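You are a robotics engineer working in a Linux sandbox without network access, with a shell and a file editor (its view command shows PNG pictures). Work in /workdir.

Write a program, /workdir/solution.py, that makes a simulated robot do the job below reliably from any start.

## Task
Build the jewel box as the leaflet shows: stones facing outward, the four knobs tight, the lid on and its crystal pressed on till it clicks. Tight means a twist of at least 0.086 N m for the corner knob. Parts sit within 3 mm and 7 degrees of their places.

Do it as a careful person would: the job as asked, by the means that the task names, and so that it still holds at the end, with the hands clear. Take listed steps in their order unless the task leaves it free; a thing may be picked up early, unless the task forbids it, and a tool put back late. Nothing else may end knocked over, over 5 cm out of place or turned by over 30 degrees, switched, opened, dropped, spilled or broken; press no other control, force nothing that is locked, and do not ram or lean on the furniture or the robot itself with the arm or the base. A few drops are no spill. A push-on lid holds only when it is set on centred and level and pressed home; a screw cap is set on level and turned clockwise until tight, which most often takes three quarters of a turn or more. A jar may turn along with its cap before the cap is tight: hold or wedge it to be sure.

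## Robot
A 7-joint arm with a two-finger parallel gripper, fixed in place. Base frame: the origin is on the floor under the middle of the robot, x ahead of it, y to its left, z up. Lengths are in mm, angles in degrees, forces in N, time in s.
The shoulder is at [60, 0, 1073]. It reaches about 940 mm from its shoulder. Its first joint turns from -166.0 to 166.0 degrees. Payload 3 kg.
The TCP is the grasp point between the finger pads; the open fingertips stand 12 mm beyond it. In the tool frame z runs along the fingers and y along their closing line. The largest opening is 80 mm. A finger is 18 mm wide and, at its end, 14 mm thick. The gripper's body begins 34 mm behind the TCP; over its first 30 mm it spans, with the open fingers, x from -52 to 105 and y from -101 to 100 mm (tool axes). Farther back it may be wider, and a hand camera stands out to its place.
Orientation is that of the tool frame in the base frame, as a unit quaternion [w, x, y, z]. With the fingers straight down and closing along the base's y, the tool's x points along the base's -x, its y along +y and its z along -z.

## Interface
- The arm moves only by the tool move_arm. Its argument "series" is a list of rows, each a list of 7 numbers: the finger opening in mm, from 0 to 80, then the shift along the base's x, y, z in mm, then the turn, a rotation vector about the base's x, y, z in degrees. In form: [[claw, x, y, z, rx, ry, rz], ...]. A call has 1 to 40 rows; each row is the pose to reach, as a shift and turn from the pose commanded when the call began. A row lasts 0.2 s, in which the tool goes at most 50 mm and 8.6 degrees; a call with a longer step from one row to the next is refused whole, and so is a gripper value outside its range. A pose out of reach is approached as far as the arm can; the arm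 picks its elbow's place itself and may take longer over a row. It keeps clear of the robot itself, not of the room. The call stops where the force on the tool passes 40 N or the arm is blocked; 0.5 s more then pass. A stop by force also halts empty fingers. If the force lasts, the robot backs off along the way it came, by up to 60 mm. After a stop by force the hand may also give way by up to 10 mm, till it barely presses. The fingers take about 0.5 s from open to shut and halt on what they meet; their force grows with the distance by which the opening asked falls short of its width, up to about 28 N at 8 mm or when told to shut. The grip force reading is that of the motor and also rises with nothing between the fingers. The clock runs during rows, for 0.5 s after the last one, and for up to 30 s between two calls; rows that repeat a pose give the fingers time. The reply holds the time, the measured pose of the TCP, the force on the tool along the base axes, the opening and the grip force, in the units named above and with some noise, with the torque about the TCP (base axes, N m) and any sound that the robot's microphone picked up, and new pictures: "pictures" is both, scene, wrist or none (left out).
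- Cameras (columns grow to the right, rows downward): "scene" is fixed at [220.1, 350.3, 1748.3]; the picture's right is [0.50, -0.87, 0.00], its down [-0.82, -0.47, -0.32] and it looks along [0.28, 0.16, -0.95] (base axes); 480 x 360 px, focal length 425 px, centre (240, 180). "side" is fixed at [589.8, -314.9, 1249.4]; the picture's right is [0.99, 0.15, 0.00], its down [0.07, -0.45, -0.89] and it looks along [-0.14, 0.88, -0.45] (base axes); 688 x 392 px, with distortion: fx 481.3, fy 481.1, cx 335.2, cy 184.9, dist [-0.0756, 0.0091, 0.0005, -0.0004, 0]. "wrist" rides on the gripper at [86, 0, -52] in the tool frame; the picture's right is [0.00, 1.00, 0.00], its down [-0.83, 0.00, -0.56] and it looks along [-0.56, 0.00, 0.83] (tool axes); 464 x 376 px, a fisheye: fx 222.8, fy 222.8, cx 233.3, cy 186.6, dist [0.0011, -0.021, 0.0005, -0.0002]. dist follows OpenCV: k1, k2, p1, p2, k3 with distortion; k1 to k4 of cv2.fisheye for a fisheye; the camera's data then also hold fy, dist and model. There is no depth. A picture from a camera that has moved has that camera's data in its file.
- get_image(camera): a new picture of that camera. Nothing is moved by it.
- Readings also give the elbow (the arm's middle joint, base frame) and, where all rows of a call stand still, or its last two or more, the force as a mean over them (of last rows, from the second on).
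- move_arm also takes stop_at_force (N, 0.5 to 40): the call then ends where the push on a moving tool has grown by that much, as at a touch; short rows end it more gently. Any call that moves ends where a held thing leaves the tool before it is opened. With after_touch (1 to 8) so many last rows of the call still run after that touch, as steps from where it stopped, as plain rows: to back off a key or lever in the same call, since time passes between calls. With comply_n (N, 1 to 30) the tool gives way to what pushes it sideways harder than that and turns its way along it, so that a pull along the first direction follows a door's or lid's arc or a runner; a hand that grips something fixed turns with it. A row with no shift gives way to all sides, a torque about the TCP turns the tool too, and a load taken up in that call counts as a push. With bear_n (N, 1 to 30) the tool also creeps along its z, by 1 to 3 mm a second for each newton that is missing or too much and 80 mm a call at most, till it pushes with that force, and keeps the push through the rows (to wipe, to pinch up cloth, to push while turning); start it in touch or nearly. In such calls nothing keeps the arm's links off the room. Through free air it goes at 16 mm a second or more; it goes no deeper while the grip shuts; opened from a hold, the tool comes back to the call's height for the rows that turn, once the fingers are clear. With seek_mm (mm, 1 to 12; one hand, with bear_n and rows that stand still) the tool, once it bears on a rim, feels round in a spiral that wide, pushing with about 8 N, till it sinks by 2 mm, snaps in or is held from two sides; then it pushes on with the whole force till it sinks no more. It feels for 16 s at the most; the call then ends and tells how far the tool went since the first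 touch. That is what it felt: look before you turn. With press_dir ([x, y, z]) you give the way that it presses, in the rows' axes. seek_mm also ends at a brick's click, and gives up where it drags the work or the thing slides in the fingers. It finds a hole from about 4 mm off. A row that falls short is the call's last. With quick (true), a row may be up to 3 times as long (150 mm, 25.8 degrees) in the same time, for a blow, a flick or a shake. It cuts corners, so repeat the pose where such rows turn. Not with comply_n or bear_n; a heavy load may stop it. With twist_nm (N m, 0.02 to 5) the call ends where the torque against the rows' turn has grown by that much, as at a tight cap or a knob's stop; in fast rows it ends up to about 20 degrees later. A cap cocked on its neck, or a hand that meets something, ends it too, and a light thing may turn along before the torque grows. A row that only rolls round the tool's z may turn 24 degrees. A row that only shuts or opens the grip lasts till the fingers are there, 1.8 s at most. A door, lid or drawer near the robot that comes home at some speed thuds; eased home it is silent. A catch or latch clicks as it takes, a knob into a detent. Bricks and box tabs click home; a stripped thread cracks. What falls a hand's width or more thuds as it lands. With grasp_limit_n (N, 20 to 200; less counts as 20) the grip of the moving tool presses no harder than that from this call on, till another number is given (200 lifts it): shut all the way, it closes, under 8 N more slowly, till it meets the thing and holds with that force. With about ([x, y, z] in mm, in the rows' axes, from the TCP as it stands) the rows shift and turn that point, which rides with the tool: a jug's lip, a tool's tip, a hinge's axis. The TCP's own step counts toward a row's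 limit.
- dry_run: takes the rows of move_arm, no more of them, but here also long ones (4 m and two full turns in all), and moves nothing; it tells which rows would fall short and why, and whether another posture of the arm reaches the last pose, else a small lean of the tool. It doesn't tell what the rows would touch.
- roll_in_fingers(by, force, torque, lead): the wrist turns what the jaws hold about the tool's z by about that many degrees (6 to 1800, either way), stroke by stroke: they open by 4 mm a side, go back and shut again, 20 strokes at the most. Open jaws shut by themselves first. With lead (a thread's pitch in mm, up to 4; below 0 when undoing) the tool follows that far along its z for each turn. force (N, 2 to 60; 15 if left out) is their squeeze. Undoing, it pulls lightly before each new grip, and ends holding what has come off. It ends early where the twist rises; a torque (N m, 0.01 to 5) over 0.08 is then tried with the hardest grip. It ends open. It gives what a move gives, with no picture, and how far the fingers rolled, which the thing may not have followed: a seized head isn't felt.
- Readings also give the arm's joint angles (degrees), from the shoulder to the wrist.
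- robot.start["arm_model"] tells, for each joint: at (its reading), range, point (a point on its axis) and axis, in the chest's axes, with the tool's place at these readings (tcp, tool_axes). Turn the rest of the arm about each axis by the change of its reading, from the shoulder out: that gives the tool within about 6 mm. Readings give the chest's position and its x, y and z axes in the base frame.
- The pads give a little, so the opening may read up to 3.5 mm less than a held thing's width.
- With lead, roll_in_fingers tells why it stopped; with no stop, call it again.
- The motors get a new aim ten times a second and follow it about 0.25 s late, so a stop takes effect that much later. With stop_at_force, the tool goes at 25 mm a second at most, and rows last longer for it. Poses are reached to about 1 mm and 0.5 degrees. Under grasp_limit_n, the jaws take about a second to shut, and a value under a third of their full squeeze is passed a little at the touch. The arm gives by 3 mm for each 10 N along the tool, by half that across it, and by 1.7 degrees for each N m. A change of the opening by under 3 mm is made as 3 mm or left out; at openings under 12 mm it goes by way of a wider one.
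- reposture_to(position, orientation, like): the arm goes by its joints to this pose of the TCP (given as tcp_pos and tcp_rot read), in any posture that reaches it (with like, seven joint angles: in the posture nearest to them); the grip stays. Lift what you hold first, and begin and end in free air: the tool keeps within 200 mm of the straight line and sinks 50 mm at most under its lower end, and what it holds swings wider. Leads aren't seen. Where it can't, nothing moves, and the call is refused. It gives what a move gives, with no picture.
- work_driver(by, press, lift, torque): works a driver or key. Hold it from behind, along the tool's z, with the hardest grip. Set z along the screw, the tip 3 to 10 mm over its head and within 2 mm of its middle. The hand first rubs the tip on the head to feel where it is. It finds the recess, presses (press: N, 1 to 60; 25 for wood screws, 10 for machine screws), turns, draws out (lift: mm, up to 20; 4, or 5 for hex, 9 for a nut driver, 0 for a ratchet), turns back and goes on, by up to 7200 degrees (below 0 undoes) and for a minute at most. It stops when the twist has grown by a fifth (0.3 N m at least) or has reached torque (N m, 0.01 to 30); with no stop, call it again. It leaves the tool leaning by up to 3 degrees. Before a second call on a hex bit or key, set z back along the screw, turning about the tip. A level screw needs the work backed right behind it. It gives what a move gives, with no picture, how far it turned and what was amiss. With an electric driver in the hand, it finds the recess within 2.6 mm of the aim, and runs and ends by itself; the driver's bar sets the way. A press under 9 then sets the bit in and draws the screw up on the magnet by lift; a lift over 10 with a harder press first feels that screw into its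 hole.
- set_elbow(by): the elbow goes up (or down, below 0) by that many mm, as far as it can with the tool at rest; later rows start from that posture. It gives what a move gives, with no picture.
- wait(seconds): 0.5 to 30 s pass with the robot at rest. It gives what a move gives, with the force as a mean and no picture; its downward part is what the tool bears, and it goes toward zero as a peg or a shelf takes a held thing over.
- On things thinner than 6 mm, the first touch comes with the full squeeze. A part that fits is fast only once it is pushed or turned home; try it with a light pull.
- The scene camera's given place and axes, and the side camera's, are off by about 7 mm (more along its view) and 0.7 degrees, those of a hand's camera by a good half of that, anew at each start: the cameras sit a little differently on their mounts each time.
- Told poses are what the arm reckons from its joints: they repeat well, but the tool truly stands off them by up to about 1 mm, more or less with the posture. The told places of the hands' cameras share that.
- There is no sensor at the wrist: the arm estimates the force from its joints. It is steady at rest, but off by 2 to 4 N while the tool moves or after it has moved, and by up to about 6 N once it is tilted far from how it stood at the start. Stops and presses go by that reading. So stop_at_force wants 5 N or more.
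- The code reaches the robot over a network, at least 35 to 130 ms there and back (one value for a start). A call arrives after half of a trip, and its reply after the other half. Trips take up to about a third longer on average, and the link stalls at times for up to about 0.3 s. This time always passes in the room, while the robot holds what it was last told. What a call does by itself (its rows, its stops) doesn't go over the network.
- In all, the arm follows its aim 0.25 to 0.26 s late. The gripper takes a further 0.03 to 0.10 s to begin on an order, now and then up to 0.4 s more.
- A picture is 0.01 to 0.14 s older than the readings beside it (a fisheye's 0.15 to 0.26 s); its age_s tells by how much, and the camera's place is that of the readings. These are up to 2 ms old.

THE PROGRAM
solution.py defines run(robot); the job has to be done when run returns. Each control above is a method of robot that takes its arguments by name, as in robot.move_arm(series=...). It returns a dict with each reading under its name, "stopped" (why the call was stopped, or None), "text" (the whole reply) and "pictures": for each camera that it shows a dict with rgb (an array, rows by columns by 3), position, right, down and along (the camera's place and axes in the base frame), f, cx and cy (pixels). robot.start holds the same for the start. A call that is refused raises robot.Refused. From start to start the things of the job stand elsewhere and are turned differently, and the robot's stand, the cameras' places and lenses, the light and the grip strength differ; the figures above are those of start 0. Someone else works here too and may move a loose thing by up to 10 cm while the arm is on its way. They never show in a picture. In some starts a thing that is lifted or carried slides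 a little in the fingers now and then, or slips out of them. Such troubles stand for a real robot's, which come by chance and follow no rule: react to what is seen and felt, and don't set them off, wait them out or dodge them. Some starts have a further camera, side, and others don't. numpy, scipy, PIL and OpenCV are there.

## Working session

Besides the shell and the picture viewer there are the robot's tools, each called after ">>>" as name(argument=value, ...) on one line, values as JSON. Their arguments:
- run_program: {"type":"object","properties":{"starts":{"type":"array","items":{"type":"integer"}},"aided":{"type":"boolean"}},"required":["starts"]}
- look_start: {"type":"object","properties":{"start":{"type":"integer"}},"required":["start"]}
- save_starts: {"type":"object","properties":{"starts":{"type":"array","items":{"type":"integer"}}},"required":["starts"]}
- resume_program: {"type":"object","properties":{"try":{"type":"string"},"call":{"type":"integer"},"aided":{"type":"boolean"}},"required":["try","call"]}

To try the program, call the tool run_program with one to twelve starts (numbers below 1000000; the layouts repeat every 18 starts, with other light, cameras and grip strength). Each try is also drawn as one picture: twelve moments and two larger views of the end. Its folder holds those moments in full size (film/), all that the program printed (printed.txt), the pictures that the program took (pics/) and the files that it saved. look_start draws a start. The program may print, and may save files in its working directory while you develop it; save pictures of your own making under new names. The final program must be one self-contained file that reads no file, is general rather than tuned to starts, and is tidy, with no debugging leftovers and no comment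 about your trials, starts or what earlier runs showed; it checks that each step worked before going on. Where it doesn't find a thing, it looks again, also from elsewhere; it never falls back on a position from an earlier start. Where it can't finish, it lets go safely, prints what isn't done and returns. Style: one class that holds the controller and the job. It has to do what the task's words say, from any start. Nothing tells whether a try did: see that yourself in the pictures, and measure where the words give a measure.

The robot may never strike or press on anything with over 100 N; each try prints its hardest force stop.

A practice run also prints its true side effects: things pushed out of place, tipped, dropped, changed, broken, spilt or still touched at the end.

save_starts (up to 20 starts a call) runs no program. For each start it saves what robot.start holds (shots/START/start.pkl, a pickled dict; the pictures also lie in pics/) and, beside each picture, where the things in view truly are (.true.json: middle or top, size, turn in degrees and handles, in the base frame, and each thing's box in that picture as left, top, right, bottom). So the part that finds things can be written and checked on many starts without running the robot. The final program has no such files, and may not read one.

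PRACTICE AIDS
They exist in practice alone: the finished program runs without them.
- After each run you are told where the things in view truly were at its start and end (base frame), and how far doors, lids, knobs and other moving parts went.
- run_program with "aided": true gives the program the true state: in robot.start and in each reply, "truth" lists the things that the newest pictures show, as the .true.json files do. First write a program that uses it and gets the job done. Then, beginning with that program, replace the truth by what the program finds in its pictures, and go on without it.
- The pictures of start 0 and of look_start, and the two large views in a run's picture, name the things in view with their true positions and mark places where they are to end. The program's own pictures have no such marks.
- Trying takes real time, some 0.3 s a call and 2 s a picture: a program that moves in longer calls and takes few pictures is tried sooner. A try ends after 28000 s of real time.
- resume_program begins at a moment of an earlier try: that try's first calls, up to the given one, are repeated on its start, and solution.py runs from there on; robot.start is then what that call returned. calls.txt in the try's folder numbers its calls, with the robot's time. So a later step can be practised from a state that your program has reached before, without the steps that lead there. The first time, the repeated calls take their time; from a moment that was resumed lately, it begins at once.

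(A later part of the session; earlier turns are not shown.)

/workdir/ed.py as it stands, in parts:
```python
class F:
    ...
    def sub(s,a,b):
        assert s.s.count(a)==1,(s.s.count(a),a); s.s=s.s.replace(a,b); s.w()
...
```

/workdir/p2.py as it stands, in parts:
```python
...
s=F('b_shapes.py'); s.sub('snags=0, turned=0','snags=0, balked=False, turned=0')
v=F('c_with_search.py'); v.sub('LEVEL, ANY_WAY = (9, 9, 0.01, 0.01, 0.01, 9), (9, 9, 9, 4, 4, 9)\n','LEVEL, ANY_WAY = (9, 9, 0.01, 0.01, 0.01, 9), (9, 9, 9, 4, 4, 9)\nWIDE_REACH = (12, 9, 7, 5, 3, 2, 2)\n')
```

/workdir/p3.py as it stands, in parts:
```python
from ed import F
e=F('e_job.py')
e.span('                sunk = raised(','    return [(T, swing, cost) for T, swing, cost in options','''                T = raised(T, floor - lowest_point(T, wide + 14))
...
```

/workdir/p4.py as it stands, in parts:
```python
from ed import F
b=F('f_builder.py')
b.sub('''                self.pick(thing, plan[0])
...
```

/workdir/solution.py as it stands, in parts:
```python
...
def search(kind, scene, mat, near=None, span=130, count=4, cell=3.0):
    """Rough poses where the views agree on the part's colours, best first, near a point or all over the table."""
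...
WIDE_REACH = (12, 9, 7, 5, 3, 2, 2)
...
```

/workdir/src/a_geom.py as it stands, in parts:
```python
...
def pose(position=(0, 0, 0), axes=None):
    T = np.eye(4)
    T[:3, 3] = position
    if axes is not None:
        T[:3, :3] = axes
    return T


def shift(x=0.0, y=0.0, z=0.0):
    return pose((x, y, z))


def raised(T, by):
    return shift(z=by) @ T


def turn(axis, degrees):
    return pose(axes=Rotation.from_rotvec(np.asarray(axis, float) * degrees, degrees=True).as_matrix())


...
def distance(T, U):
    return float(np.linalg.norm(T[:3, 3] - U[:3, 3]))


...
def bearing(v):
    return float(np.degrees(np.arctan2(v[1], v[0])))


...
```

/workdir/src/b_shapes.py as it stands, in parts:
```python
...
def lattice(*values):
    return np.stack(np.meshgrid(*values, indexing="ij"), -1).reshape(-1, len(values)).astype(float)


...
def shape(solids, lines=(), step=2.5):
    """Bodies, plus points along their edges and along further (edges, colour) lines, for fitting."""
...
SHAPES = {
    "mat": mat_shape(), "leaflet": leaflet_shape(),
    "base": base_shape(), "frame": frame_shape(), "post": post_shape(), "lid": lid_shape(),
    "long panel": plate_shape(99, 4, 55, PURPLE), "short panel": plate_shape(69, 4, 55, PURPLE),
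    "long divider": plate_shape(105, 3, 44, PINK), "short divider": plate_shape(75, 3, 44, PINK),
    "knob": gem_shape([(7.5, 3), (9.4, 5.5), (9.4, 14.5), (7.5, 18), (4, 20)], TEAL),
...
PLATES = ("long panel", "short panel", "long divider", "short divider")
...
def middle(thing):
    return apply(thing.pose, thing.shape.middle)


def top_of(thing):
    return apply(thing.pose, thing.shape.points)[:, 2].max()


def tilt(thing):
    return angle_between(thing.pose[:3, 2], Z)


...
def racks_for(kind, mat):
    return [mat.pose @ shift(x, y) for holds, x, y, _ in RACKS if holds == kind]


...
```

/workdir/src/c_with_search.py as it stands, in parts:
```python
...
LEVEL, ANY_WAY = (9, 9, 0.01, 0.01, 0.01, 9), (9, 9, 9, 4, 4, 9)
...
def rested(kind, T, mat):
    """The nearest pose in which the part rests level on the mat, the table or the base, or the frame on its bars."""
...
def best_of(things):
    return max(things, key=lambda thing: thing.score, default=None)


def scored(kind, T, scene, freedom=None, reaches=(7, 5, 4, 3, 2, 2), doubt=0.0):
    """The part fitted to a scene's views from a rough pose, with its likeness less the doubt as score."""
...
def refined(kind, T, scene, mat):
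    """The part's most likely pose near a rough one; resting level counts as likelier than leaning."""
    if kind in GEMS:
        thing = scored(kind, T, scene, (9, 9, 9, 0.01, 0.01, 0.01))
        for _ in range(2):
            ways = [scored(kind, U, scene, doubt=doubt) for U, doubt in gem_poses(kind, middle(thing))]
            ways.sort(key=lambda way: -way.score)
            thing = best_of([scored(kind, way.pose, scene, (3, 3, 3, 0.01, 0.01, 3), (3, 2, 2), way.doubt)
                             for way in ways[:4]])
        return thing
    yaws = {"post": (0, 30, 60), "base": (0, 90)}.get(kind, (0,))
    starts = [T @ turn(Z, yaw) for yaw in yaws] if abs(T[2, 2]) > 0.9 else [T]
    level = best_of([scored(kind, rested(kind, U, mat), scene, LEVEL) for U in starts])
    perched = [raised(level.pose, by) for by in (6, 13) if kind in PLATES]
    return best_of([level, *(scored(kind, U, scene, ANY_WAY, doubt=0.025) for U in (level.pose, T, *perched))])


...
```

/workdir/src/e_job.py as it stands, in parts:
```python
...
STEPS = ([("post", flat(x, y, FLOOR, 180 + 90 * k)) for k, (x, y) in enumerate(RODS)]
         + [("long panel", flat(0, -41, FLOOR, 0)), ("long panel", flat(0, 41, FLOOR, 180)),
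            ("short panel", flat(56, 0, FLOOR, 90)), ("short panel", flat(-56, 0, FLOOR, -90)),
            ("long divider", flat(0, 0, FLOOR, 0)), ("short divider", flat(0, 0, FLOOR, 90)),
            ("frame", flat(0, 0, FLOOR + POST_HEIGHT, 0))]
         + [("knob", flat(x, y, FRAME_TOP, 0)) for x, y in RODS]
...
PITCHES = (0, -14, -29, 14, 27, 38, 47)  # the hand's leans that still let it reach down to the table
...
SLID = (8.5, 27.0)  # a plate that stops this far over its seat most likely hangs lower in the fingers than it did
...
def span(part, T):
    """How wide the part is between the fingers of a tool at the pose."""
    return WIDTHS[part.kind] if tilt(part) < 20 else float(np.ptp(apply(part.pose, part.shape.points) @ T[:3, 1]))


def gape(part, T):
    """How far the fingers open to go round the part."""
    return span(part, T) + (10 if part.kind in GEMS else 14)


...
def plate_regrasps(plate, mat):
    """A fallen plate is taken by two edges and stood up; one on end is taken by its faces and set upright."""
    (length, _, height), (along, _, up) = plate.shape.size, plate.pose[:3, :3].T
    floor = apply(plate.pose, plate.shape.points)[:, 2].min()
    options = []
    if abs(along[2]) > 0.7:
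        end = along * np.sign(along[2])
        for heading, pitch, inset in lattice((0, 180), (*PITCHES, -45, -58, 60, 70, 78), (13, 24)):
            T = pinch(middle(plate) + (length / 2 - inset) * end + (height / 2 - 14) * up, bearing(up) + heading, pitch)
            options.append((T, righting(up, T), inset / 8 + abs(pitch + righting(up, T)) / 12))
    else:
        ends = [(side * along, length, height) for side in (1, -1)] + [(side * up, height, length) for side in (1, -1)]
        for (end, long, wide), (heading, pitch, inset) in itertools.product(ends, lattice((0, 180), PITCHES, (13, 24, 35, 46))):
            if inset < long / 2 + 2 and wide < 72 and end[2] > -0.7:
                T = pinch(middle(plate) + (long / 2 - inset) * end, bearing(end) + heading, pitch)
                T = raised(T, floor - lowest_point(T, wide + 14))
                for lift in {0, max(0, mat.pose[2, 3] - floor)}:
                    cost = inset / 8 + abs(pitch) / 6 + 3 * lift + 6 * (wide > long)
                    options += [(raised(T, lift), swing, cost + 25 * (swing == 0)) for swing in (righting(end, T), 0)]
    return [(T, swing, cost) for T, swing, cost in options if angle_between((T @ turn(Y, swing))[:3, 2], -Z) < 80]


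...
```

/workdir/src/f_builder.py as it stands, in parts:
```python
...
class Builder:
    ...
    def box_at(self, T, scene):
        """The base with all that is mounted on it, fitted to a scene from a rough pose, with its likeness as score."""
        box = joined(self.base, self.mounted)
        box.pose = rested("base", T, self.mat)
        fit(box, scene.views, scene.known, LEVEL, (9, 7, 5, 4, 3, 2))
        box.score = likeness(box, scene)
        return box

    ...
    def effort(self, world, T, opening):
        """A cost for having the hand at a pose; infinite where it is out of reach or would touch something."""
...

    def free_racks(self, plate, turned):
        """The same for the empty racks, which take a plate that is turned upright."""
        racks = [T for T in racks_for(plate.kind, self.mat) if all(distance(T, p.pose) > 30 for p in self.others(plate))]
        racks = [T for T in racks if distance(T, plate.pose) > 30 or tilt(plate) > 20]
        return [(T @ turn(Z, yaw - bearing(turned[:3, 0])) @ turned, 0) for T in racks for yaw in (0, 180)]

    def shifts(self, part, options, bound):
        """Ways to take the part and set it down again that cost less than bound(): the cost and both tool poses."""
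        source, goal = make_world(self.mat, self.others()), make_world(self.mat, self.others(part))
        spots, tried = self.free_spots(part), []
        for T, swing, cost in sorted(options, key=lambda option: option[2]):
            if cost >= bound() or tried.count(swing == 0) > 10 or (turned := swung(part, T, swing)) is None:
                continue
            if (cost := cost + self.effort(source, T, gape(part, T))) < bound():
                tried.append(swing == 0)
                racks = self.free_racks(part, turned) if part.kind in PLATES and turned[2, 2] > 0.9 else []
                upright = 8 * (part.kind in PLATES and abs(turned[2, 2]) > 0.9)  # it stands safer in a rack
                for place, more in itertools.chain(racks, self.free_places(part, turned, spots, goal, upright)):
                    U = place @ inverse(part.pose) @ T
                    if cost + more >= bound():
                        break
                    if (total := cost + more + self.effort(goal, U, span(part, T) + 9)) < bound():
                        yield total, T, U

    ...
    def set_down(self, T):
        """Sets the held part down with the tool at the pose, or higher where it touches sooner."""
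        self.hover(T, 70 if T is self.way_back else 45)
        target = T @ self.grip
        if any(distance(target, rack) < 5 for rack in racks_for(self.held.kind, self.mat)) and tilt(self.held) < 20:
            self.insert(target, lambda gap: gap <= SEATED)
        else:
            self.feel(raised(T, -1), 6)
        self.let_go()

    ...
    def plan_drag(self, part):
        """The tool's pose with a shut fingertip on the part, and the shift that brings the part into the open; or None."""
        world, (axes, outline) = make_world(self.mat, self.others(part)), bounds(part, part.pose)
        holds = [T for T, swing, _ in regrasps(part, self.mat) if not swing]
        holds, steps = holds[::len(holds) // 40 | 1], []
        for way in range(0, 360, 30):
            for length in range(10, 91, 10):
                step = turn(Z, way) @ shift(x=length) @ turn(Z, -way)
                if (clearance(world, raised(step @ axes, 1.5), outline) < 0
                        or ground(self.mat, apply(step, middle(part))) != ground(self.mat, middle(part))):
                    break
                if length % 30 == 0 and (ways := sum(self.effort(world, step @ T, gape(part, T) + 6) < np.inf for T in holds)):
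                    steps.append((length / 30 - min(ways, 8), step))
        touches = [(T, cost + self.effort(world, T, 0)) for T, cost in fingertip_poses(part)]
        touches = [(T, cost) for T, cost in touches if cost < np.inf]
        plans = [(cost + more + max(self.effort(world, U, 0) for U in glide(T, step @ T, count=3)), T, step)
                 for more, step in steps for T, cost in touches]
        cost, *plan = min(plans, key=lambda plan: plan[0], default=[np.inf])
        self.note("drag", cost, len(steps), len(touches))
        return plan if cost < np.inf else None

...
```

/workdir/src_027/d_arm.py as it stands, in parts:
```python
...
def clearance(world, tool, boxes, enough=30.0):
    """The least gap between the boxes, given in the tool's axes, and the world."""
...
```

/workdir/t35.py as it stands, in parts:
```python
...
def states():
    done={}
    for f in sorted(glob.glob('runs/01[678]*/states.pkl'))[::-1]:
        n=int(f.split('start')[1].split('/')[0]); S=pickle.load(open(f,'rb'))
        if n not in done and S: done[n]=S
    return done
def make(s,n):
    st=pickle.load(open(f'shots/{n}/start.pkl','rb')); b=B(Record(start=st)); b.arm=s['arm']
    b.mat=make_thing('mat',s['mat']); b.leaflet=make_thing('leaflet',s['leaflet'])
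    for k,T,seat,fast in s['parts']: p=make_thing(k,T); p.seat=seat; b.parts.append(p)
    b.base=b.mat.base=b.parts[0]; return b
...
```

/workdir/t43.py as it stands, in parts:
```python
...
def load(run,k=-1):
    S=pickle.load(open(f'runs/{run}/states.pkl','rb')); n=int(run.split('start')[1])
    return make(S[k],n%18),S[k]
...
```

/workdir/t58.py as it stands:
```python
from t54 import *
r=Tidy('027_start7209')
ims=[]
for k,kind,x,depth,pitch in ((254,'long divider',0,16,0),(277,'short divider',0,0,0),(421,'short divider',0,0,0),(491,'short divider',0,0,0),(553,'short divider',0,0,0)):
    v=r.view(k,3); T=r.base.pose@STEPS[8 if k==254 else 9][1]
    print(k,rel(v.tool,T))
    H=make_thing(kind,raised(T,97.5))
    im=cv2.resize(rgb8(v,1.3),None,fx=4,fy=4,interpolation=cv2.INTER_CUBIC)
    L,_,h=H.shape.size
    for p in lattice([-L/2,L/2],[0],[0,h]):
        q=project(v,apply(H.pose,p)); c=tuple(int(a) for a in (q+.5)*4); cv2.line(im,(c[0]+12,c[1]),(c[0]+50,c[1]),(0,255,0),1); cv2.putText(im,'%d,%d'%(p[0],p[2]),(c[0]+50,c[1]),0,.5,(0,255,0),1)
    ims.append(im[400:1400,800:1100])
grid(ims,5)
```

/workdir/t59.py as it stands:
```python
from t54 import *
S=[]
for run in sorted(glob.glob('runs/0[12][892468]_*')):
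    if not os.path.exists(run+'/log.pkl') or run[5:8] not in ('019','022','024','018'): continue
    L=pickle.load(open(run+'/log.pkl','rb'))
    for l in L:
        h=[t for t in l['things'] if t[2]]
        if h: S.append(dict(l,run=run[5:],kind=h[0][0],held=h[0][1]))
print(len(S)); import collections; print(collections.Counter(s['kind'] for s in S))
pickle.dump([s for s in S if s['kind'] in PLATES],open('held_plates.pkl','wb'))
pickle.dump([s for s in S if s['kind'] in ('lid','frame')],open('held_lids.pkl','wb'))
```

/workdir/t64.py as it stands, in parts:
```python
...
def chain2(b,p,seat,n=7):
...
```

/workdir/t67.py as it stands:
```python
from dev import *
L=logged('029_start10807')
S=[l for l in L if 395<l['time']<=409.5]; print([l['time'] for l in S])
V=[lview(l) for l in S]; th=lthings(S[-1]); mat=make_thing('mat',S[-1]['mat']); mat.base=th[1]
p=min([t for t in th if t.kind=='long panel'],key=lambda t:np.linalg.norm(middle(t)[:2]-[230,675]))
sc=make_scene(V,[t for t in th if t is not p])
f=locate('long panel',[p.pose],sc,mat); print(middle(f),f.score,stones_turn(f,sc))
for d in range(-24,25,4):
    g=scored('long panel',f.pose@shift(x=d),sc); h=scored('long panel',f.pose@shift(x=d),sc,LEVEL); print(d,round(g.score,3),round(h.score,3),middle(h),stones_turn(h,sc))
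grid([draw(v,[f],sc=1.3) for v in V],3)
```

```bash
cd /workdir; cat src/b_shapes.py
```

```text
# ---------------------------------------------------------------- shapes

def spaced(start, end, step):
    return np.linspace(start, end, 2 + int(np.linalg.norm(end - start) / step))


def lattice(*values):
    return np.stack(np.meshgrid(*values, indexing="ij"), -1).reshape(-1, len(values)).astype(float)


def corners(x, y, z):
    """Corners of a box; each argument is a (low, high) range or a width about zero."""
    return lattice(*(s if isinstance(s, tuple) else (-s / 2, s / 2) for s in (x, y, z)))


def lathe(profile, sides=16, at=(0, 0)):
    angles = np.arange(sides) * 2 * np.pi / sides
    return np.array([(at[0] + r * np.cos(a), at[1] + r * np.sin(a), z) for r, z in profile for a in angles])


def rectangle(x, y, at=(0, 0)):
    return np.array([(-x, -y), (x, -y), (x, y), (-x, y)]) / 2 + at


def solid(points, colour, outlined=True):
    """A convex body with its face planes and, for each edge, the two ends and the two face normals."""
    hull = ConvexHull(points)
    edges = []
    for i, neighbours in enumerate(hull.neighbors):
        for k, j in enumerate(neighbours):
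            a, b = hull.equations[i, :3], hull.equations[j, :3]
            if i < j and a @ b < 0.9999:
                edges.append([*points[np.delete(hull.simplices[i], k)], a, b])
    body = Record(points=points[hull.vertices], planes=np.unique(hull.equations.round(5), axis=0),
                  edges=np.array(edges), colour=colour, outlined=outlined)
    body.wire = np.unique(np.round([p for a, b, _, _ in edges for p in spaced(a, b, 6)], 1), axis=0)
    inner = lattice(*(spaced(low, high, 8) for low, high in zip(points.min(0), points.max(0))))
    body.cloud = np.vstack([body.wire, inner[depth_inside(body, inner) > -0.1]])
    return body


def rim(polygon, z, up=1, hole=False):
    """Edges round a flat face at height z (up is -1 for an underside), or round a hole in it."""
    edges = []
    for a, b in zip(polygon, np.roll(polygon, -1, axis=0)):
        wall = unit([b[1] - a[1], a[0] - b[0], 0]) * (-1 if hole else 1)
        edges.append([(*a, z), (*b, z), Z * up, wall])
    return np.array(edges, float)


def shape(solids, lines=(), step=2.5):
    """Bodies, plus points along their edges and along further (edges, colour) lines, for fitting."""
    samples, colours = [], []
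    for edges, colour in [(s.edges, s.colour) for s in solids if s.outlined] + list(lines):
        for a, b, n1, n2 in edges:
            count = max(1, round(np.linalg.norm(b - a) / step))
            for t in (np.arange(count) + 0.5) / count:
                samples.append([a + (b - a) * t, unit(b - a), n1, n2])
                colours.append(colour)
    samples = np.array(samples).reshape(-1, 4, 3)
    points = np.vstack([s.points for s in solids])
    low, high = points.min(0), points.max(0)
    return Record(solids=solids, at=samples[:, 0], along=samples[:, 1], n1=samples[:, 2], n2=samples[:, 3],
                  colours=np.array(colours, int), points=points, middle=(low + high) / 2, size=high - low,
                  radius=np.linalg.norm(high - low) / 2, cloud=np.vstack([s.cloud for s in solids]))


def depth_inside(body, points):
    """How far each point lies inside a convex body; below zero outside."""
    return -(points @ body.planes[:, :3].T + body.planes[:, 3]).max(1)


def blocks(body, points, eye):
    """Which of the sight lines from the points to the eye pass through the body."""
    start = points @ body.planes[:, :3].T + body.planes[:, 3] + 0.15
    rate = (body.planes[:, :3] @ eye + body.planes[:, 3] + 0.15) - start
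    rate = np.where(np.abs(rate) < 1e-9, 1e-9, rate)
    cross = -start / rate
    enter = np.where(rate < 0, cross, 0).max(1)
    leave = np.where(rate > 0, cross, 1).min(1)
    return enter < leave


GOLD, TEAL, PINK, PURPLE, WHITE, FELT = range(6)
RODS = [(56, 41), (-56, 41), (-56, -41), (56, -41)]
FLOOR, ROD_TOP, POST_HEIGHT, FRAME_HEIGHT = 16.5, 86.0, 56.0, 6.0
FRAME_TOP = FLOOR + POST_HEIGHT + FRAME_HEIGHT
MAT_SIZE, MAT_THICKNESS = np.array([727.0, 290.0]), 8.0
RACKS = [("long panel", -164.5, -100, 50), ("long panel", -164.5, -10, 50), ("long divider", -164.5, 80, 53),
         ("short divider", -299.5, -100, 38), ("short panel", -299.5, -10, 35), ("short panel", -299.5, 80, 35)]


def base_shape():
    bodies = [solid(corners(142, 112, (0, FLOOR)), WHITE)]
    for x, y in RODS:
        span = [tuple(sorted(np.sign(c) * np.array([2.75, p]))) for c, p in zip((x, y), (44, 37.5))]
        bodies.append(solid(corners(*span, (FLOOR, FLOOR + 6)), PINK))
        bodies.append(solid(lathe([(2.5, FLOOR + 8), (2.5, ROD_TOP - 1), (1.5, ROD_TOP)], 8, (x, y)), GOLD))
    return shape(bodies, step=4)


def frame_shape():
    bars = [corners(132, (y - 9.75, y + 9.75), (0, FRAME_HEIGHT)) for y in (-41.25, 41.25)]
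    bars += [corners((x - 9.75, x + 9.75), 102, (0, FRAME_HEIGHT)) for x in (-56.25, 56.25)]
    lines = [rim(lathe([(3.5, 0)], 8, at)[:, :2], FRAME_HEIGHT, 1, True) for at in RODS]
    for z, up in ((FRAME_HEIGHT, 1), (0, -1)):
        lines += [rim(rectangle(132, 102), z, up), rim(rectangle(93, 63), z, up, True)]
    return shape([solid(bar, GOLD, False) for bar in bars], [(line, GOLD) for line in lines], 3.5)


def post_shape():
    """The grooves are in the faces toward +x and +y."""
    ends = [(rim(rectangle(8.8, 8.8), z, up, True), GOLD) for z, up in ((POST_HEIGHT, 1), (0, -1))]
    return shape([solid(corners(20, 20, (0, POST_HEIGHT)), GOLD)], ends, 2)


def plate_shape(length, thickness, height, colour):
    """A panel or divider; a panel's stones face toward -y."""
    points = np.vstack([corners(length, thickness, (2.5, height)), corners(length - 4, 2, (0, 1))])
    return shape([solid(points, colour)])


def gem_shape(profile, colour):
    """A knob or the crystal: a faceted barrel on a gold collar."""
    radius, collar = profile[0]
    return shape([solid(lathe(profile, 12), colour), solid(lathe([(radius, 0), (radius, collar)], 12), GOLD)], step=2)


def lid_shape(low=4.0, high=8.0, boss=21.0, cut=4.0, radius=8.8):
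    plate = np.vstack([corners(100, 70 - 2 * cut, (low, high)), corners(100 - 2 * cut, 70, (low, high))])
    return shape([solid(plate, PURPLE), solid(corners(90, 60, (0, low)), PURPLE, False),
                  solid(lathe([(radius, high), (radius, boss)]), GOLD), solid(lathe([(2, boss), (2, 28)], 8), GOLD)])


def mat_shape():
    """The kit's mat, from the middle of its top, with its racks, pegs and bars."""
    fittings = [lathe([(3.5, 0), (3.5, 12)], 6, (121, y)) for y in (80, 19, -42, -103)]
    for at in [(181, y) for y in (80, 19, -42, -103)] + [(271, -72)]:
        fittings.append(lathe([(6, 0), (6, 3), (1.5, 9)], 6, at))
    fittings += [corners((x - 4, x + 4), (10, 129), (0, 12)) for x in (259, 319)]
    for _, x, y, half in RACKS:
        fittings += [corners((x + end - 6, x + end + 6), (y - 9, y + 9), (0, 13)) for end in (1 - half, half - 1)]
    bodies = [solid(corners(*MAT_SIZE, (-MAT_THICKNESS, 0)), FELT, False)]
    bodies[0].cloud = bodies[0].wire
    bodies += [solid(points, WHITE, False) for points in fittings]
    return shape(bodies, [(rim(rectangle(*(MAT_SIZE - 8)), 0), FELT)], 12)


def leaflet_shape():
    """The sheet, from the middle of its foot, and the side walls of the wedge that it lies on."""
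    walls = [np.array([(x + inset, y, z) for inset in (-3, 3) for y, z in ((0, 0), (305, 0), (76, -132))]) for x in (-209, 209)]
    return shape([solid(points, WHITE) for points in (corners(424, (0, 312), (-10, 3)), *walls)], step=50)


def hand_boxes(opening):
    """The hand as (low corner, high corner) boxes in the tool's axes."""
    half = opening / 2
    finger = [((-9, half, -7), (9, half + 14, 12)), ((-11, half + 8, -20), (11, half + 20, -5)),
              ((-11, half + 10, -34), (11, half + 28, -18))]
    other = [((a[0], -b[1], a[2]), (b[0], -a[1], b[2])) for a, b in finger]
    body = [((-22, -101, -50), (22, 101, -34)), ((-32, -101, -105), (32, 101, -50)),
            ((-52, -18, -105), (-22, 18, -42)), ((-55, -55, -300), (55, 55, -100)),
            ((30, -16, -105), (85, 16, -62)), ((82, -16, -90), (109, 16, -47))]
    return np.array(finger + other + body, float)


@functools.lru_cache
def hand_shape(opening):
    """What the wrist camera sees of the hand."""
    bodies = [corners((-22, 22), 202, (-100, -34))]
    for side in (1, -1):
        half = side * opening / 2
        bodies.append(corners(18, (half, half + side * 14), (-7, 11.5)))
        bodies.append(np.vstack([corners(19, (half + side * 9, half + side * 16), (-7, -6)),
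                                 corners(22, (half + side * 14, half + side * 28), (-36, -22))]))
    return shape([solid(points, FELT, False) for points in bodies], [(rim(rectangle(1, 1), 0), FELT)])


SHAPES = {
    "mat": mat_shape(), "leaflet": leaflet_shape(),
    "base": base_shape(), "frame": frame_shape(), "post": post_shape(), "lid": lid_shape(),
    "long panel": plate_shape(99, 4, 55, PURPLE), "short panel": plate_shape(69, 4, 55, PURPLE),
    "long divider": plate_shape(105, 3, 44, PINK), "short divider": plate_shape(75, 3, 44, PINK),
    "knob": gem_shape([(7.5, 3), (9.4, 5.5), (9.4, 14.5), (7.5, 18), (4, 20)], TEAL),
    "crystal": gem_shape([(8.5, 3), (11, 6.5), (11, 15), (8.5, 19), (4.5, 21.5)], PINK)}

GEMS = ("knob", "crystal")
PLATES = ("long panel", "short panel", "long divider", "short divider")


def make_thing(kind, T):
    """A part; once it is mounted, seat is its pose on the base and fast tells that it holds there."""
    return Record(kind=kind, shape=SHAPES[kind], pose=T, seat=None, fast=False, snags=0, balked=False, turned=0, base=None)


@functools.lru_cache(maxsize=2)
def joined_shape(seats):
    bodies = [solid(apply(np.reshape(seat, (4, 4)), body.points), body.colour, body.outlined)
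              for kind, seat in seats for body in SHAPES[kind].solids]
    return shape(SHAPES["base"].solids + bodies, step=4)


def joined(base, parts):
    """The base and the parts mounted on it as one thing."""
    return Record(shape=joined_shape(tuple((part.kind, tuple(part.seat.flat)) for part in parts)), pose=base.pose)


def middle(thing):
    return apply(thing.pose, thing.shape.middle)


def top_of(thing):
    return apply(thing.pose, thing.shape.points)[:, 2].max()


def tilt(thing):
    return angle_between(thing.pose[:3, 2], Z)


def is_over(thing, base):
    return (np.abs(apply(inverse(base.pose), middle(thing))[:2]) < base.shape.size[:2] / 2).all()


def racks_for(kind, mat):
    return [mat.pose @ shift(x, y) for holds, x, y, _ in RACKS if holds == kind]


def ground(mat, points):
    """The height of the mat or the table under each point."""
    on_mat = (np.abs(apply(inverse(mat.pose), points)[..., :2]) < MAT_SIZE / 2).all(-1)
    return mat.pose[2, 3] - MAT_THICKNESS * ~on_mat
```

```bash
cd /workdir; rm -rf src_029; cp -r src src_029; grep -n "racks_for" src/*.py t*.py x*.py dbg.py | cut -c1-140; python - <<'E'
from ed import F
f=F('c_with_search.py')
f.sub("""    perched = [raised(level.pose, by) for by in (6, 13) if kind in PLATES]
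    return best_of([level, *(scored(kind, U, scene, ANY_WAY, doubt=0.025) for U in (level.pose, T, *perched))])""",
"""    perched = []
    if kind in PLATES:  # the long edges alone may hold the fit beside the plate's true ends
        slid = best_of([scored(kind, level.pose @ shift(x=by), scene) for by in (-21, -14, -7, 7, 14, 21)])
        level = best_of([level, scored(kind, rested(kind, slid.pose, mat), scene, LEVEL, doubt=0.02)])
        perched = [raised(level.pose, by) for by in (6, 13)]
    return best_of([level, *(scored(kind, U, scene, ANY_WAY, doubt=0.025) for U in (level.pose, T, *perched))])""")
f=F('e_job.py')
f.sub("""                for lift in {0, max(0, mat.pose[2, 3] - floor)}:
""","""                for lift in {0, np.clip(mat.pose[2, 3] - floor, 0, top_of(plate) - floor - 3)}:
""")
f=F('f_builder.py')
f.span("    def free_racks(","    def shifts(",'''    def free_racks(self, plate, turned):
        """The same for the empty racks, which take a plate that is turned upright; a longer one holds it by one end."""
        standing = [part for part in self.parts if part is not plate or tilt(plate) < 20]
        places = []
        for kind in PLATES:
            spare = (SHAPES[kind].size - plate.shape.size)[:2] / 2
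            for T in racks_for(kind, self.mat):
                if min(spare) >= 0 and all(distance(T, part.pose) > 30 for part in standing):
                    for x, yaw in itertools.product({side * max(spare[0] - 1.5, 0) for side in (1, -1)}, (0, 180)):
                        places.append((T @ shift(x) @ turn(Z, yaw - bearing(turned[:3, 0])) @ turned, abs(x) / 4))
        return sorted(places, key=lambda place: place[1])

''')
f.sub("upright = 8 * (part.kind in PLATES and abs(turned[2, 2]) > 0.9)  # it stands safer in a rack","upright = 20 * (part.kind in PLATES and abs(turned[2, 2]) > 0.9)  # on its thin foot it falls easily")
f.sub("""        target = T @ self.grip
        if any(distance(target, rack) < 5 for rack in racks_for(self.held.kind, self.mat)) and tilt(self.held) < 20:
""","""        target, racks = T @ self.grip, [rack for kind in PLATES for rack in racks_for(kind, self.mat)]
        if self.held.kind in PLATES and tilt(self.held) < 20 and any(distance(target, rack) < 18 for rack in racks):
""")
f.sub("""        holds, steps = holds[::len(holds) // 40 | 1], []
""","""        holds, steps = holds[::len(holds) // 40 | 1], []
        perch = next((by for by in (1.5, 5, 9) if clearance(world, raised(axes, by), outline) >= 0), 14)
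""")
f.sub("""                if (clearance(world, raised(step @ axes, 1.5), outline) < 0
""","""                if (clearance(world, raised(step @ axes, perch), outline) < 0
""")
E
python t67.py | head -2; cat t35.py | head -40; cat t49.py
```

```text
src/b_shapes.py:226:def racks_for(kind, mat):
src/f_builder.py:224:                part = (locate(kind, racks_for(kind, self.mat), scene, self.mat)
src/f_builder.py:286:        for rack in racks_for(part.kind, self.mat):
src/f_builder.py:428:        racks = [T for T in racks_for(plate.kind, self.mat) if all(distance(T, p.pose) > 30 for p in self.others(plate)
src/f_builder.py:527:        if any(distance(target, rack) < 5 for rack in racks_for(self.held.kind, self.mat)) and tilt(self.held) < 20:
t49.py:33:        if p.kind in PLATES: p.pose=min(racks_for(p.kind,b.mat),key=lambda T:distance(T,p.pose))@turn(Z,180*rng.integers(2)*0+180*
t57.py:14:sc=make_scene(W,[]); G=locate('short divider',racks_for('short divider',r.mat),sc,r.mat); print(G.score,show(G.pose),[t['centre'] 
t64.py:19:        state='rack' if any(distance(p.pose,r)<3 for r in racks_for(p.kind,b.mat)) else 'up' if tilt(p)<20 else 'end' if abs(p.pos
[396.3, 400.8, 409.0]
[225.91 680.78 776.01] 0.9026678596383321 0
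from dev import *
class B(Builder):
    def note(s,*w): s.w=w
def states():
    done={}
    for f in sorted(glob.glob('runs/01[678]*/states.pkl'))[::-1]:
        n=int(f.split('start')[1].split('/')[0]); S=pickle.load(open(f,'rb'))
        if n not in done and S: done[n]=S
    return done
def make(s,n):
    st=pickle.load(open(f'shots/{n}/start.pkl','rb')); b=B(Record(start=st)); b.arm=s['arm']
    b.mat=make_thing('mat',s['mat']); b.leaflet=make_thing('leaflet',s['leaflet'])
    for k,T,seat,fast in s['parts']: p=make_thing(k,T); p.seat=seat; b.parts.append(p)
    b.base=b.mat.base=b.parts[0]; return b
def first_plan(b,p,seat):
    if tilt(p)<20 and b.plan_install(p,b.base.pose@seat): return 'I'
    if b.plan_regrasp(p): return 'R%.0f'%b.w[1]
    if hasattr(b,'tight'):
        b.tight=True
        if b.plan_regrasp(p): return 'T%.0f'%b.w[1]
if __name__=='__main__':
    D=states(); rng=np.random.default_rng(int(sys.argv[1])); N=int(sys.argv[2]); fails=0; t0=time.time(); tight=0
    for trial in range(N):
        n=int(rng.choice(sorted(D))); kind=str(rng.choice(['crystal','knob','post']))
        b=make(D[n][0],n); p=[q for q in b.parts if q.kind==kind][0]
        tree=cKDTree(make_world(b.mat,b.others(p)).cloud); own=None
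        while True:
            at=apply(b.mat.pose,[rng.uniform(-140,400),rng.uniform(130,220) if sys.argv[3]=='back' else rng.uniform(-185,200),0])
            lean=float(rng.choice([0,0,90] if kind=='post' else [0,0,90,118]))
            T=flat(*at,rng.uniform(0,360))@turn(Y,lean)@shift(*-SHAPES[kind].middle)
            pts=apply(T,p.shape.points); g=ground(b.mat,pts)
            if np.ptp(g)>0: continue
            p.pose=raised(T,g[0]-pts[:,2].min()); q=apply(inverse(b.leaflet.pose),middle(p))
            if q[2]<0 and abs(q[0])<225: continue
            if tree.query(apply(p.pose,p.shape.cloud))[0].min()>8: break
        r=first_plan(b,p,[s for k,s in STEPS if k==kind][0])
        tight+=bool(r and r[0]=='T')
        if not r or r[0]=='T':
            fails+=not r; near=min(b.others(p),key=lambda t:cKDTree(apply(t.pose,t.shape.cloud)).query(middle(p))[0])
            print(r,n,kind,lean,'mat',apply(inverse(b.mat.pose),middle(p))[:2].round(),'leaf',q.round(),'r%.0f'%np.hypot(*(middle(p)[:2]-[60,0])),near.kind,'%.0f'%cKDTree(apply(near.pose,near.shape.cloud)).query(middle(p))[0],flush=True)
from t48 import *
class Sim(B):
    def look_round(s,*a): return []
    def remeasure(s,*a): return True
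    def take_stock(s,*a): pass
    def pick(s,part,T): s.p,s.T=part,T; s.out.append('%s:R%.0f'%(part.kind[:2],s.w[1]))
    def drag(s,part,T,step): part.pose=step@part.pose; s.out.append(part.kind[:2]+':D')
    def set_down(b,U):
        p=b.p; P=U@inverse(b.T)@p.pose
        if p.kind in GEMS:
            lean=angle_between(P[:3,2],Z); c=apply(P,p.shape.middle); rest=min((0,90,118,180),key=lambda r:abs(r-lean)) if lean>35 else 0
            P=flat(*c,bearing(P[:3,2]))@turn(Y,rest)@shift(*-p.shape.middle); P=raised(P,b.mat.pose[2,3]-apply(P,p.shape.points)[:,2].min())
        else: P=rested(p.kind,P,b.mat)
        p.pose=P
        if p.kind=='post' and tilt(p)>160: p.pose=head_toward(p,Z)
    def free_hand(s): pass
    def step(self,kind,seat):
        for _ in range(6):
            part = self.fetch(kind)
            plan = self.plan_install(part, self.base.pose @ seat) if tilt(part) < 20 else None
            if plan: break
            self.regrasp(part)
        else: raise Setback('no stand')
        if self.w[1]>12: self.out.append('%s:I%.0f'%(kind,self.w[1]))
        part.seat=seat@plan[1]; part.pose=self.base.pose@part.seat
import io,contextlib
D=allstates()
for n in map(int,sys.argv[2].split(',')):
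    rng=np.random.default_rng(n+100*int(sys.argv[1])); b=make(D[n,0],n); b.__class__=Sim; b.out=[]; b.robot=Record(Refused=KeyError); t=time.time()
    dz=rng.normal(0,.5)
    b.mat.pose=nudged(b.mat.pose,np.r_[rng.normal(0,1.5,2),dz,0,0,0]); b.leaflet.pose=nudged(b.leaflet.pose,np.r_[rng.normal(0,3,2),dz,0,0,rng.normal(0,1)])
    for p in b.parts:
        if p.kind in PLATES: p.pose=min(racks_for(p.kind,b.mat),key=lambda T:distance(T,p.pose))@turn(Z,180*rng.integers(2)*0+180*(p.pose[:3,0]@b.mat.pose[:3,0]<0))
        else: p.pose=nudged(p.pose,np.r_[rng.normal(0,.8,2),dz+rng.normal(0,.3),0,0,rng.normal(0,1)])
        if p.kind=='post' and tilt(p)<20: p.pose=p.pose@turn(Z,90*rng.integers(4))
    buf=io.StringIO()
    with contextlib.redirect_stdout(buf):
        try:
            b.persist(b.make_room); b.out.append('|')
            for kind,seat in STEPS: b.persist(b.step,kind,seat)
            r='ok'
        except Setback: r='FAIL '+kind
    print(n,r,len(b.parts),' '.join(b.out),'setbacks',buf.getvalue().count('Setback'),'%.0fs'%(time.time()-t),flush=True)
```

```bash
cd /workdir; sed -i "s/state='rack' if any(distance(p.pose,r)<3 for r in racks_for(p.kind,b.mat))/state='rack' if tilt(p)<20 and any(distance(p.pose,r)<3 for r in racks_for(p.kind,b.mat)) else 'RACK2' if tilt(p)<20 and any(distance(p.pose,r)<18 for k in PLATES for r in racks_for(k,b.mat))/" t64.py; cat > t68.py <<'E'
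from t64 import *
for run,t,kind in (('029_start10816',422,'long panel'),('029_start10802',1091,'short divider'),('029_start10807',1718,'short panel'),('029_start10800',839,'short panel'),('029_start10800',933,'short panel'),('029_start10815',983,'short panel'),('029_start10800',564,'short panel'),('029_start10809',754,'short panel')):
    S=pickle.load(open(f'runs/{run}/states.pkl','rb')); L=pickle.load(open(f'runs/{run}/log.pkl','rb'))
    k=max(i for i,l in enumerate(L) if l['time']<=t+.6); l=L[min(k+1,len(L)-1)]; del L
    s=[s for s in S if s['time']<=t][-1]
    s=dict(s,mat=l['mat'],parts=[(k,T,seat,True) for (k,T,h),seat in list(zip(l['things'],l['seats']))[1:]])
    b=make(s,int(run[-5:])%18); c=[p for p in b.loose if p.kind==kind]; p=max(c,key=tilt) if t!=564 else max(c,key=lambda p:distance(p.pose,b.base.pose))
    t0=time.time(); print(run,t,middle(p),round(tilt(p)),chain2(b,p,STEPS[s['step']][1]),round(time.time()-t0),flush=True)
E
python t68.py
```

```text
029_start10816 422 [263.48 520.95 760.69] 91 ['D-1(60)', 'R6(w55 0>78 end)', 'R5(w4 78>12 rack)', 'I0'] 5
029_start10802 1091 [230.91 444.87 760.78] 90 ['X'] 1
029_start10807 1718 [177.52 741.06 760.23] 113 ['D-7(30)', 'R50(w69 0>67 up)', 'I0'] 60
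029_start10800 839 [641.73 228.03 776.48] 180 ['D-7(30)', 'D-7(30)', 'D-7(30)', 'D-7(30)', 'D-7(30)', 'D-7(30)', 'D-7(30)', 'X'] 114
029_start10800 933 [641.73 228.03 776.48] 180 ['D-7(30)', 'D-7(30)', 'D-7(30)', 'D-7(30)', 'D-7(30)', 'D-7(30)', 'D-7(30)', 'X'] 130
029_start10815 983 [582.86 245.36 783.1 ] 90 ['R14(w6 29>61 RACK2)', 'I2'] 1
029_start10800 564 [248.71 731.44 775.34] 0 ['I2'] 0
029_start10809 754 [350.48 615.21 786.28] 28 ['X'] 1
```

```bash
cd /workdir; ls -lt t6*.py t59.py t58.py | head -12; cat t62.py | head -30; cat t63.py | head -30; cat fin.py
```

```text
-rw-r--r-- 1 agent agent  956 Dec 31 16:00 t68.py
-rw-r--r-- 1 agent agent 3831 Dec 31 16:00 t64.py
-rw-r--r-- 1 agent agent  679 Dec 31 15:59 t67.py
-rw-r--r-- 1 agent agent  585 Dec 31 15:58 t66.py
-rw-r--r-- 1 agent agent  462 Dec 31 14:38 t65.py
-rw-r--r-- 1 agent agent 1120 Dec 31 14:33 t63.py
-rw-r--r-- 1 agent agent 1354 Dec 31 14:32 t62.py
-rw-r--r-- 1 agent agent 1176 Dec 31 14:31 t61.py
-rw-r--r-- 1 agent agent  602 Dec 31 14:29 t60.py
-rw-r--r-- 1 agent agent  599 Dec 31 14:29 t59.py
-rw-r--r-- 1 agent agent  737 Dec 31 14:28 t58.py
-rw-r--r-- 1 agent agent  850 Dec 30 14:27 t6.py
from t54 import *
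R={}
for run in sorted(glob.glob('runs/0[12][924]_*')):
    if not os.path.exists(run+'/log.pkl') or run[5:8] not in ('019','022','024'): continue
    L=pickle.load(open(run+'/log.pkl','rb'))
    for step in (0,3,10,15,16):
        kind=STEPS[step][0]; ls=[l for l in L if l['name']=='%s:%d'%(kind,step)]
        if not ls or 'seats' not in ls[-1]: continue
        l=ls[-1]; th=lthings(l); c=[t for t,s in zip(th,l['seats']) if t.kind==kind and s is not None and distance(s,STEPS[step][1])<1]
        if not c: continue
        p=c[0]; V=[lview(x) for x in ls[-2:]]; sc=make_scene(V,[t for t in th if t is not p])
        a=scored(kind,p.pose,sc,(2,2,4,1,1,2),(4,3,2,2)); b=scored(kind,p.pose,sc,(6,6,6,3,3,4) if kind in('lid','frame') else (4,4,6,1,1,4),(12,9,7,5,3,2,2))
        R.setdefault(kind,[]).append((run[5:],a.score,b.score,rel(a.pose,p.pose),rel(b.pose,p.pose)))
for k,v in R.items():
    A=np.array([x[3] for x in v]); B=np.array([x[4] for x in v]); print(k,len(v),'score',np.min([x[1] for x in v]).round(2),np.min([x[2] for x in v]).round(2))
    print('  narrow',A.mean(0),A.std(0),np.abs(A).max(0)); print('  wide  ',B.mean(0),B.std(0),np.abs(B).max(0))
    for x in v:
        if np.hypot(*x[4][:2])>2.2 or abs(x[4][2])>1.7 and k!='post' or np.abs(x[4][3:5]).max()>1.8: print('    ',x[0],'%.2f %.2f'%x[1:3],x[3],x[4])
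from t54 import *
S=pickle.load(open('held_lids.pkl','rb')); R={}; last=None
def one(v,kind,T,others,tag):
    sc=make_scene([v],others); drops=np.r_[0,np.arange(1,21.5)]
    s=np.array([scored(kind,raised(T,-d),sc).score for d in drops]); d=drops[s.argmax()] if s.max()>s[0]+.04 else 0
    a=scored(kind,raised(T,-d),sc,(1.5,1.5,2,.01,.01,4),(9,7,5,3,2,2))
    x=difference(a.pose,T)[[0,1,2,5]]; ax=v.tool[:2,:2]; x[:2]=x[:2]@ax
    R.setdefault(kind,[]).append(x)
    if np.abs(x).max()>1.5: print(tag,kind,'slide',d,'%.2f %.2f %.2f'%(s[0],s.max(),a.score),x)
for s in S:
    if (s['run'],s['time'])==last or s['run'][:3]=='018': continue
    last=s['run'],s['time']; v=lview(s)
    one(v,s['kind'],s['held'],[make_thing(k,T) for k,T,h in s['things'] if not h],last)
for k,x in R.items(): x=np.array(x); print(k,len(x),np.median(x,0),1.48*np.median(np.abs(x-np.median(x,0)),0))
r=Tidy('027_start7206'); B=flat(392.08,571.12,748,-50.17); th=box(B,15); G=None
for k in (483,486,490,518):
    v=r.view(k,18)
    if G is None: G=inverse(v.tool)@flat(*v.tool[:2,3],v.tool[2,3]-PAD-19,-50.17)
    one(v,'lid',v.tool@G,th,k)
import glob,re
s=''.join(open(f).read() for f in sorted(glob.glob('/workdir/src/*.py')))
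s=s.replace('''    def note(self, *words):
        pass

''','')
s=''.join(l for l in s.splitlines(True) if not l.strip().startswith('self.note('))
s=s.rstrip()+'\n\n\ndef run(robot):\n    Builder(robot).build()\n'
assert 'note' not in s.replace('notes',''), [l for l in s.splitlines() if 'note' in l]
open('/workdir/solution.py','w').write(s)
```

```bash
cd /workdir; python fin.py && python -m py_compile solution.py && (python -m pyflakes solution.py 2>&1 | head); awk 'length>125' solution.py | wc -l; cp solution.py final_030.py; rm -rf src_030; cp -r src src_030; timeout 400 python t49.py 3 0,7
```

```text
python3.13: No module named pyflakes
8Traceback (most recent call last):
  File "/workdir/t49.py", line 40, in <module>
    for kind,seat in STEPS: b.persist(b.step,kind,seat)
                            ~~~~~~~~~^^^^^^^^^^^^^^^^^^
  File "/workdir/src/f_builder.py", line 832, in persist
    return action(*arguments)
  File "/workdir/t49.py", line 22, in step
    self.regrasp(part)
    ~~~~~~~~~~~~^^^^^^
  File "/workdir/src/f_builder.py", line 591, in regrasp
    return self.set_down(place @ inverse(self.grip))
                                 ~~~~~~~^^^^^^^^^^^
  File "/workdir/src/a_geom.py", line 48, in inverse
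    return pose(-T[:3, :3].T @ T[:3, 3], T[:3, :3].T)
                 ~^^^^^^^^
TypeError: 'NoneType' object is not subscriptable
```

```bash
cd /workdir; sed -i "s/def pick(s,part,T): s.p,s.T=part,T;/def pick(s,part,T): s.p,s.T,s.grip=part,T,inverse(T)@part.pose;/" t49.py; timeout 500 python t49.py 3 0,7,9; awk 'length>125' solution.py
```

```text
0 ok 18 | po:R3 sh:R11 kn:R5 kn:R14 kn:R3 kn:R17 setbacks 0 30s
7 ok 18 | po:R32 po:R6 po:R1 sh:R14 kn:R5 kn:R3 kn:R16 setbacks 0 24s
9 ok 18 po:R36 | po:R4 po:R4 kn:R6 kn:R28 kn:R13 cr:R51 cr:R16 setbacks 1 31s
    walls = [np.array([(x + inset, y, z) for inset in (-3, 3) for y, z in ((0, 0), (305, 0), (76, -132))]) for x in (-209, 209)]
        rails = [((x, side * 41.25, 3.5), heading, abs(x) / 4) for x, side, heading in lattice((0, -24, 24), (1, -1), (0, 180))]
        rails += [((side * 56.25, y, 3.5), heading, 3 + abs(y) / 4) for y, side, heading in lattice((0, -14, 14), (1, -1), (90, -90))]
        for (end, long, wide), (heading, pitch, inset) in itertools.product(ends, lattice((0, 180), PITCHES, (13, 24, 35, 46))):
            guesses = [self.base.pose, *search("base", scene, self.mat, count=2), *search("frame", scene, rim_level, count=2)]
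                if length % 30 == 0 and (ways := sum(self.effort(world, step @ T, gape(part, T) + 6) < np.inf for T in holds)):
        if not (down(gap) or part.kind in PLATES and gap < SLID[1]) or gap < -4 or distance(raised(target, gap), part.pose) > 5.5:
                seen = scored(part.kind, part.pose, scene, *([ANY_WAY, WIDE_REACH] if large else [(2, 2, 4, 1, 1, 2), (4, 3, 2, 2)]))
```

```bash
cd /workdir; python - <<'E'
from ed import F
f=F('b_shapes.py')
f.sub("""    walls = [np.array([(x + inset, y, z) for inset in (-3, 3) for y, z in ((0, 0), (305, 0), (76, -132))]) for x in (-209, 209)]
""","""    wedge = ((0, 0), (305, 0), (76, -132))
    walls = [np.array([(x + inset, y, z) for inset in (-3, 3) for y, z in wedge]) for x in (-209, 209)]
""")
f=F('e_job.py')
f.sub("""        rails = [((x, side * 41.25, 3.5), heading, abs(x) / 4) for x, side, heading in lattice((0, -24, 24), (1, -1), (0, 180))]
        rails += [((side * 56.25, y, 3.5), heading, 3 + abs(y) / 4) for y, side, heading in lattice((0, -14, 14), (1, -1), (90, -90))]
""","""        rails = [((x, y, 3.5), heading, abs(x) / 4) for x, y, heading in lattice((0, -24, 24), (41.25, -41.25), (0, 180))]
        rails += [((x, y, 3.5), heading, 3 + abs(y) / 4)
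                  for y, x, heading in lattice((0, -14, 14), (56.25, -56.25), (90, -90))]
""")
f.sub("""        for (end, long, wide), (heading, pitch, inset) in itertools.product(ends, lattice((0, 180), PITCHES, (13, 24, 35, 46))):
""","""        holds = lattice((0, 180), PITCHES, (13, 24, 35, 46))
        for (end, long, wide), (heading, pitch, inset) in itertools.product(ends, holds):
""")
f=F('f_builder.py')
f.sub("""            guesses = [self.base.pose, *search("base", scene, self.mat, count=2), *search("frame", scene, rim_level, count=2)]
            boxes = [self.box_at(T @ turn(Z, yaw), scene) for T in guesses for yaw in (0, 180)]
""","""            guesses = search("base", scene, self.mat, count=2) + search("frame", scene, rim_level, count=2)
            boxes = [self.box_at(T @ turn(Z, yaw), scene) for T in [self.base.pose, *guesses] for yaw in (0, 180)]
""")
f.sub("""                if length % 30 == 0 and (ways := sum(self.effort(world, step @ T, gape(part, T) + 6) < np.inf for T in holds)):
                    steps.append((length / 30 - min(ways, 8), step))
""","""                if length % 30 == 0:
                    ways = sum(self.effort(world, step @ T, gape(part, T) + 6) < np.inf for T in holds)
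                    steps += [(length / 30 - min(ways, 8), step)] if ways else []
""")
f.sub("""        if not (down(gap) or part.kind in PLATES and gap < SLID[1]) or gap < -4 or distance(raised(target, gap), part.pose) > 5.5:
""","""        entered = down(gap) or part.kind in PLATES and gap < SLID[1]
        if not entered or gap < -4 or distance(raised(target, gap), part.pose) > 5.5:
""")
f.sub("""                seen = scored(part.kind, part.pose, scene, *([ANY_WAY, WIDE_REACH] if large else [(2, 2, 4, 1, 1, 2), (4, 3, 2, 2)]))
""","""                freedom, reaches = (ANY_WAY, WIDE_REACH) if large else ((2, 2, 4, 1, 1, 2), (4, 3, 2, 2))
                seen = scored(part.kind, part.pose, scene, freedom, reaches)
""")
E
python fin.py && python -m py_compile solution.py; awk 'length>125' solution.py | wc -l; cp solution.py final_030.py; rm -rf src_030; cp -r src src_030; timeout 300 python t49.py 3 9; python t68.py 2>&1 | head -1; head -30 solution.py
```

```text
0
9 ok 18 po:R36 | po:R4 po:R4 kn:R6 kn:R28 kn:R13 cr:R51 cr:R16 setbacks 1 34s
029_start10816 422 [263.48 520.95 760.69] 91 ['D-1(60)', 'R6(w55 0>78 end)', 'R5(w4 78>12 rack)', 'I0'] 6
"""Builds the jewel box: posts, panels, dividers, frame, knobs, lid and crystal, in the leaflet's order.

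Lengths are in mm and angles in degrees. A pose is a 4 x 4 matrix. Every part has a shape whose origin is the
middle of its foot; parts are found by colour and then measured by fitting that shape to the wrist pictures.
"""
import contextlib
import functools
import itertools
from types import SimpleNamespace as Record

import cv2
import numpy as np
from scipy import ndimage
from scipy.spatial import ConvexHull, cKDTree
from scipy.spatial.transform import Rotation

X, Y, Z = np.eye(3)


# ---------------------------------------------------------------- poses

def unit(v):
    v = np.asarray(v, float)
    return v / np.maximum(np.linalg.norm(v, axis=-1, keepdims=True), 1e-9)


def pose(position=(0, 0, 0), axes=None):
    T = np.eye(4)
    T[:3, 3] = position
    if axes is not None:
```

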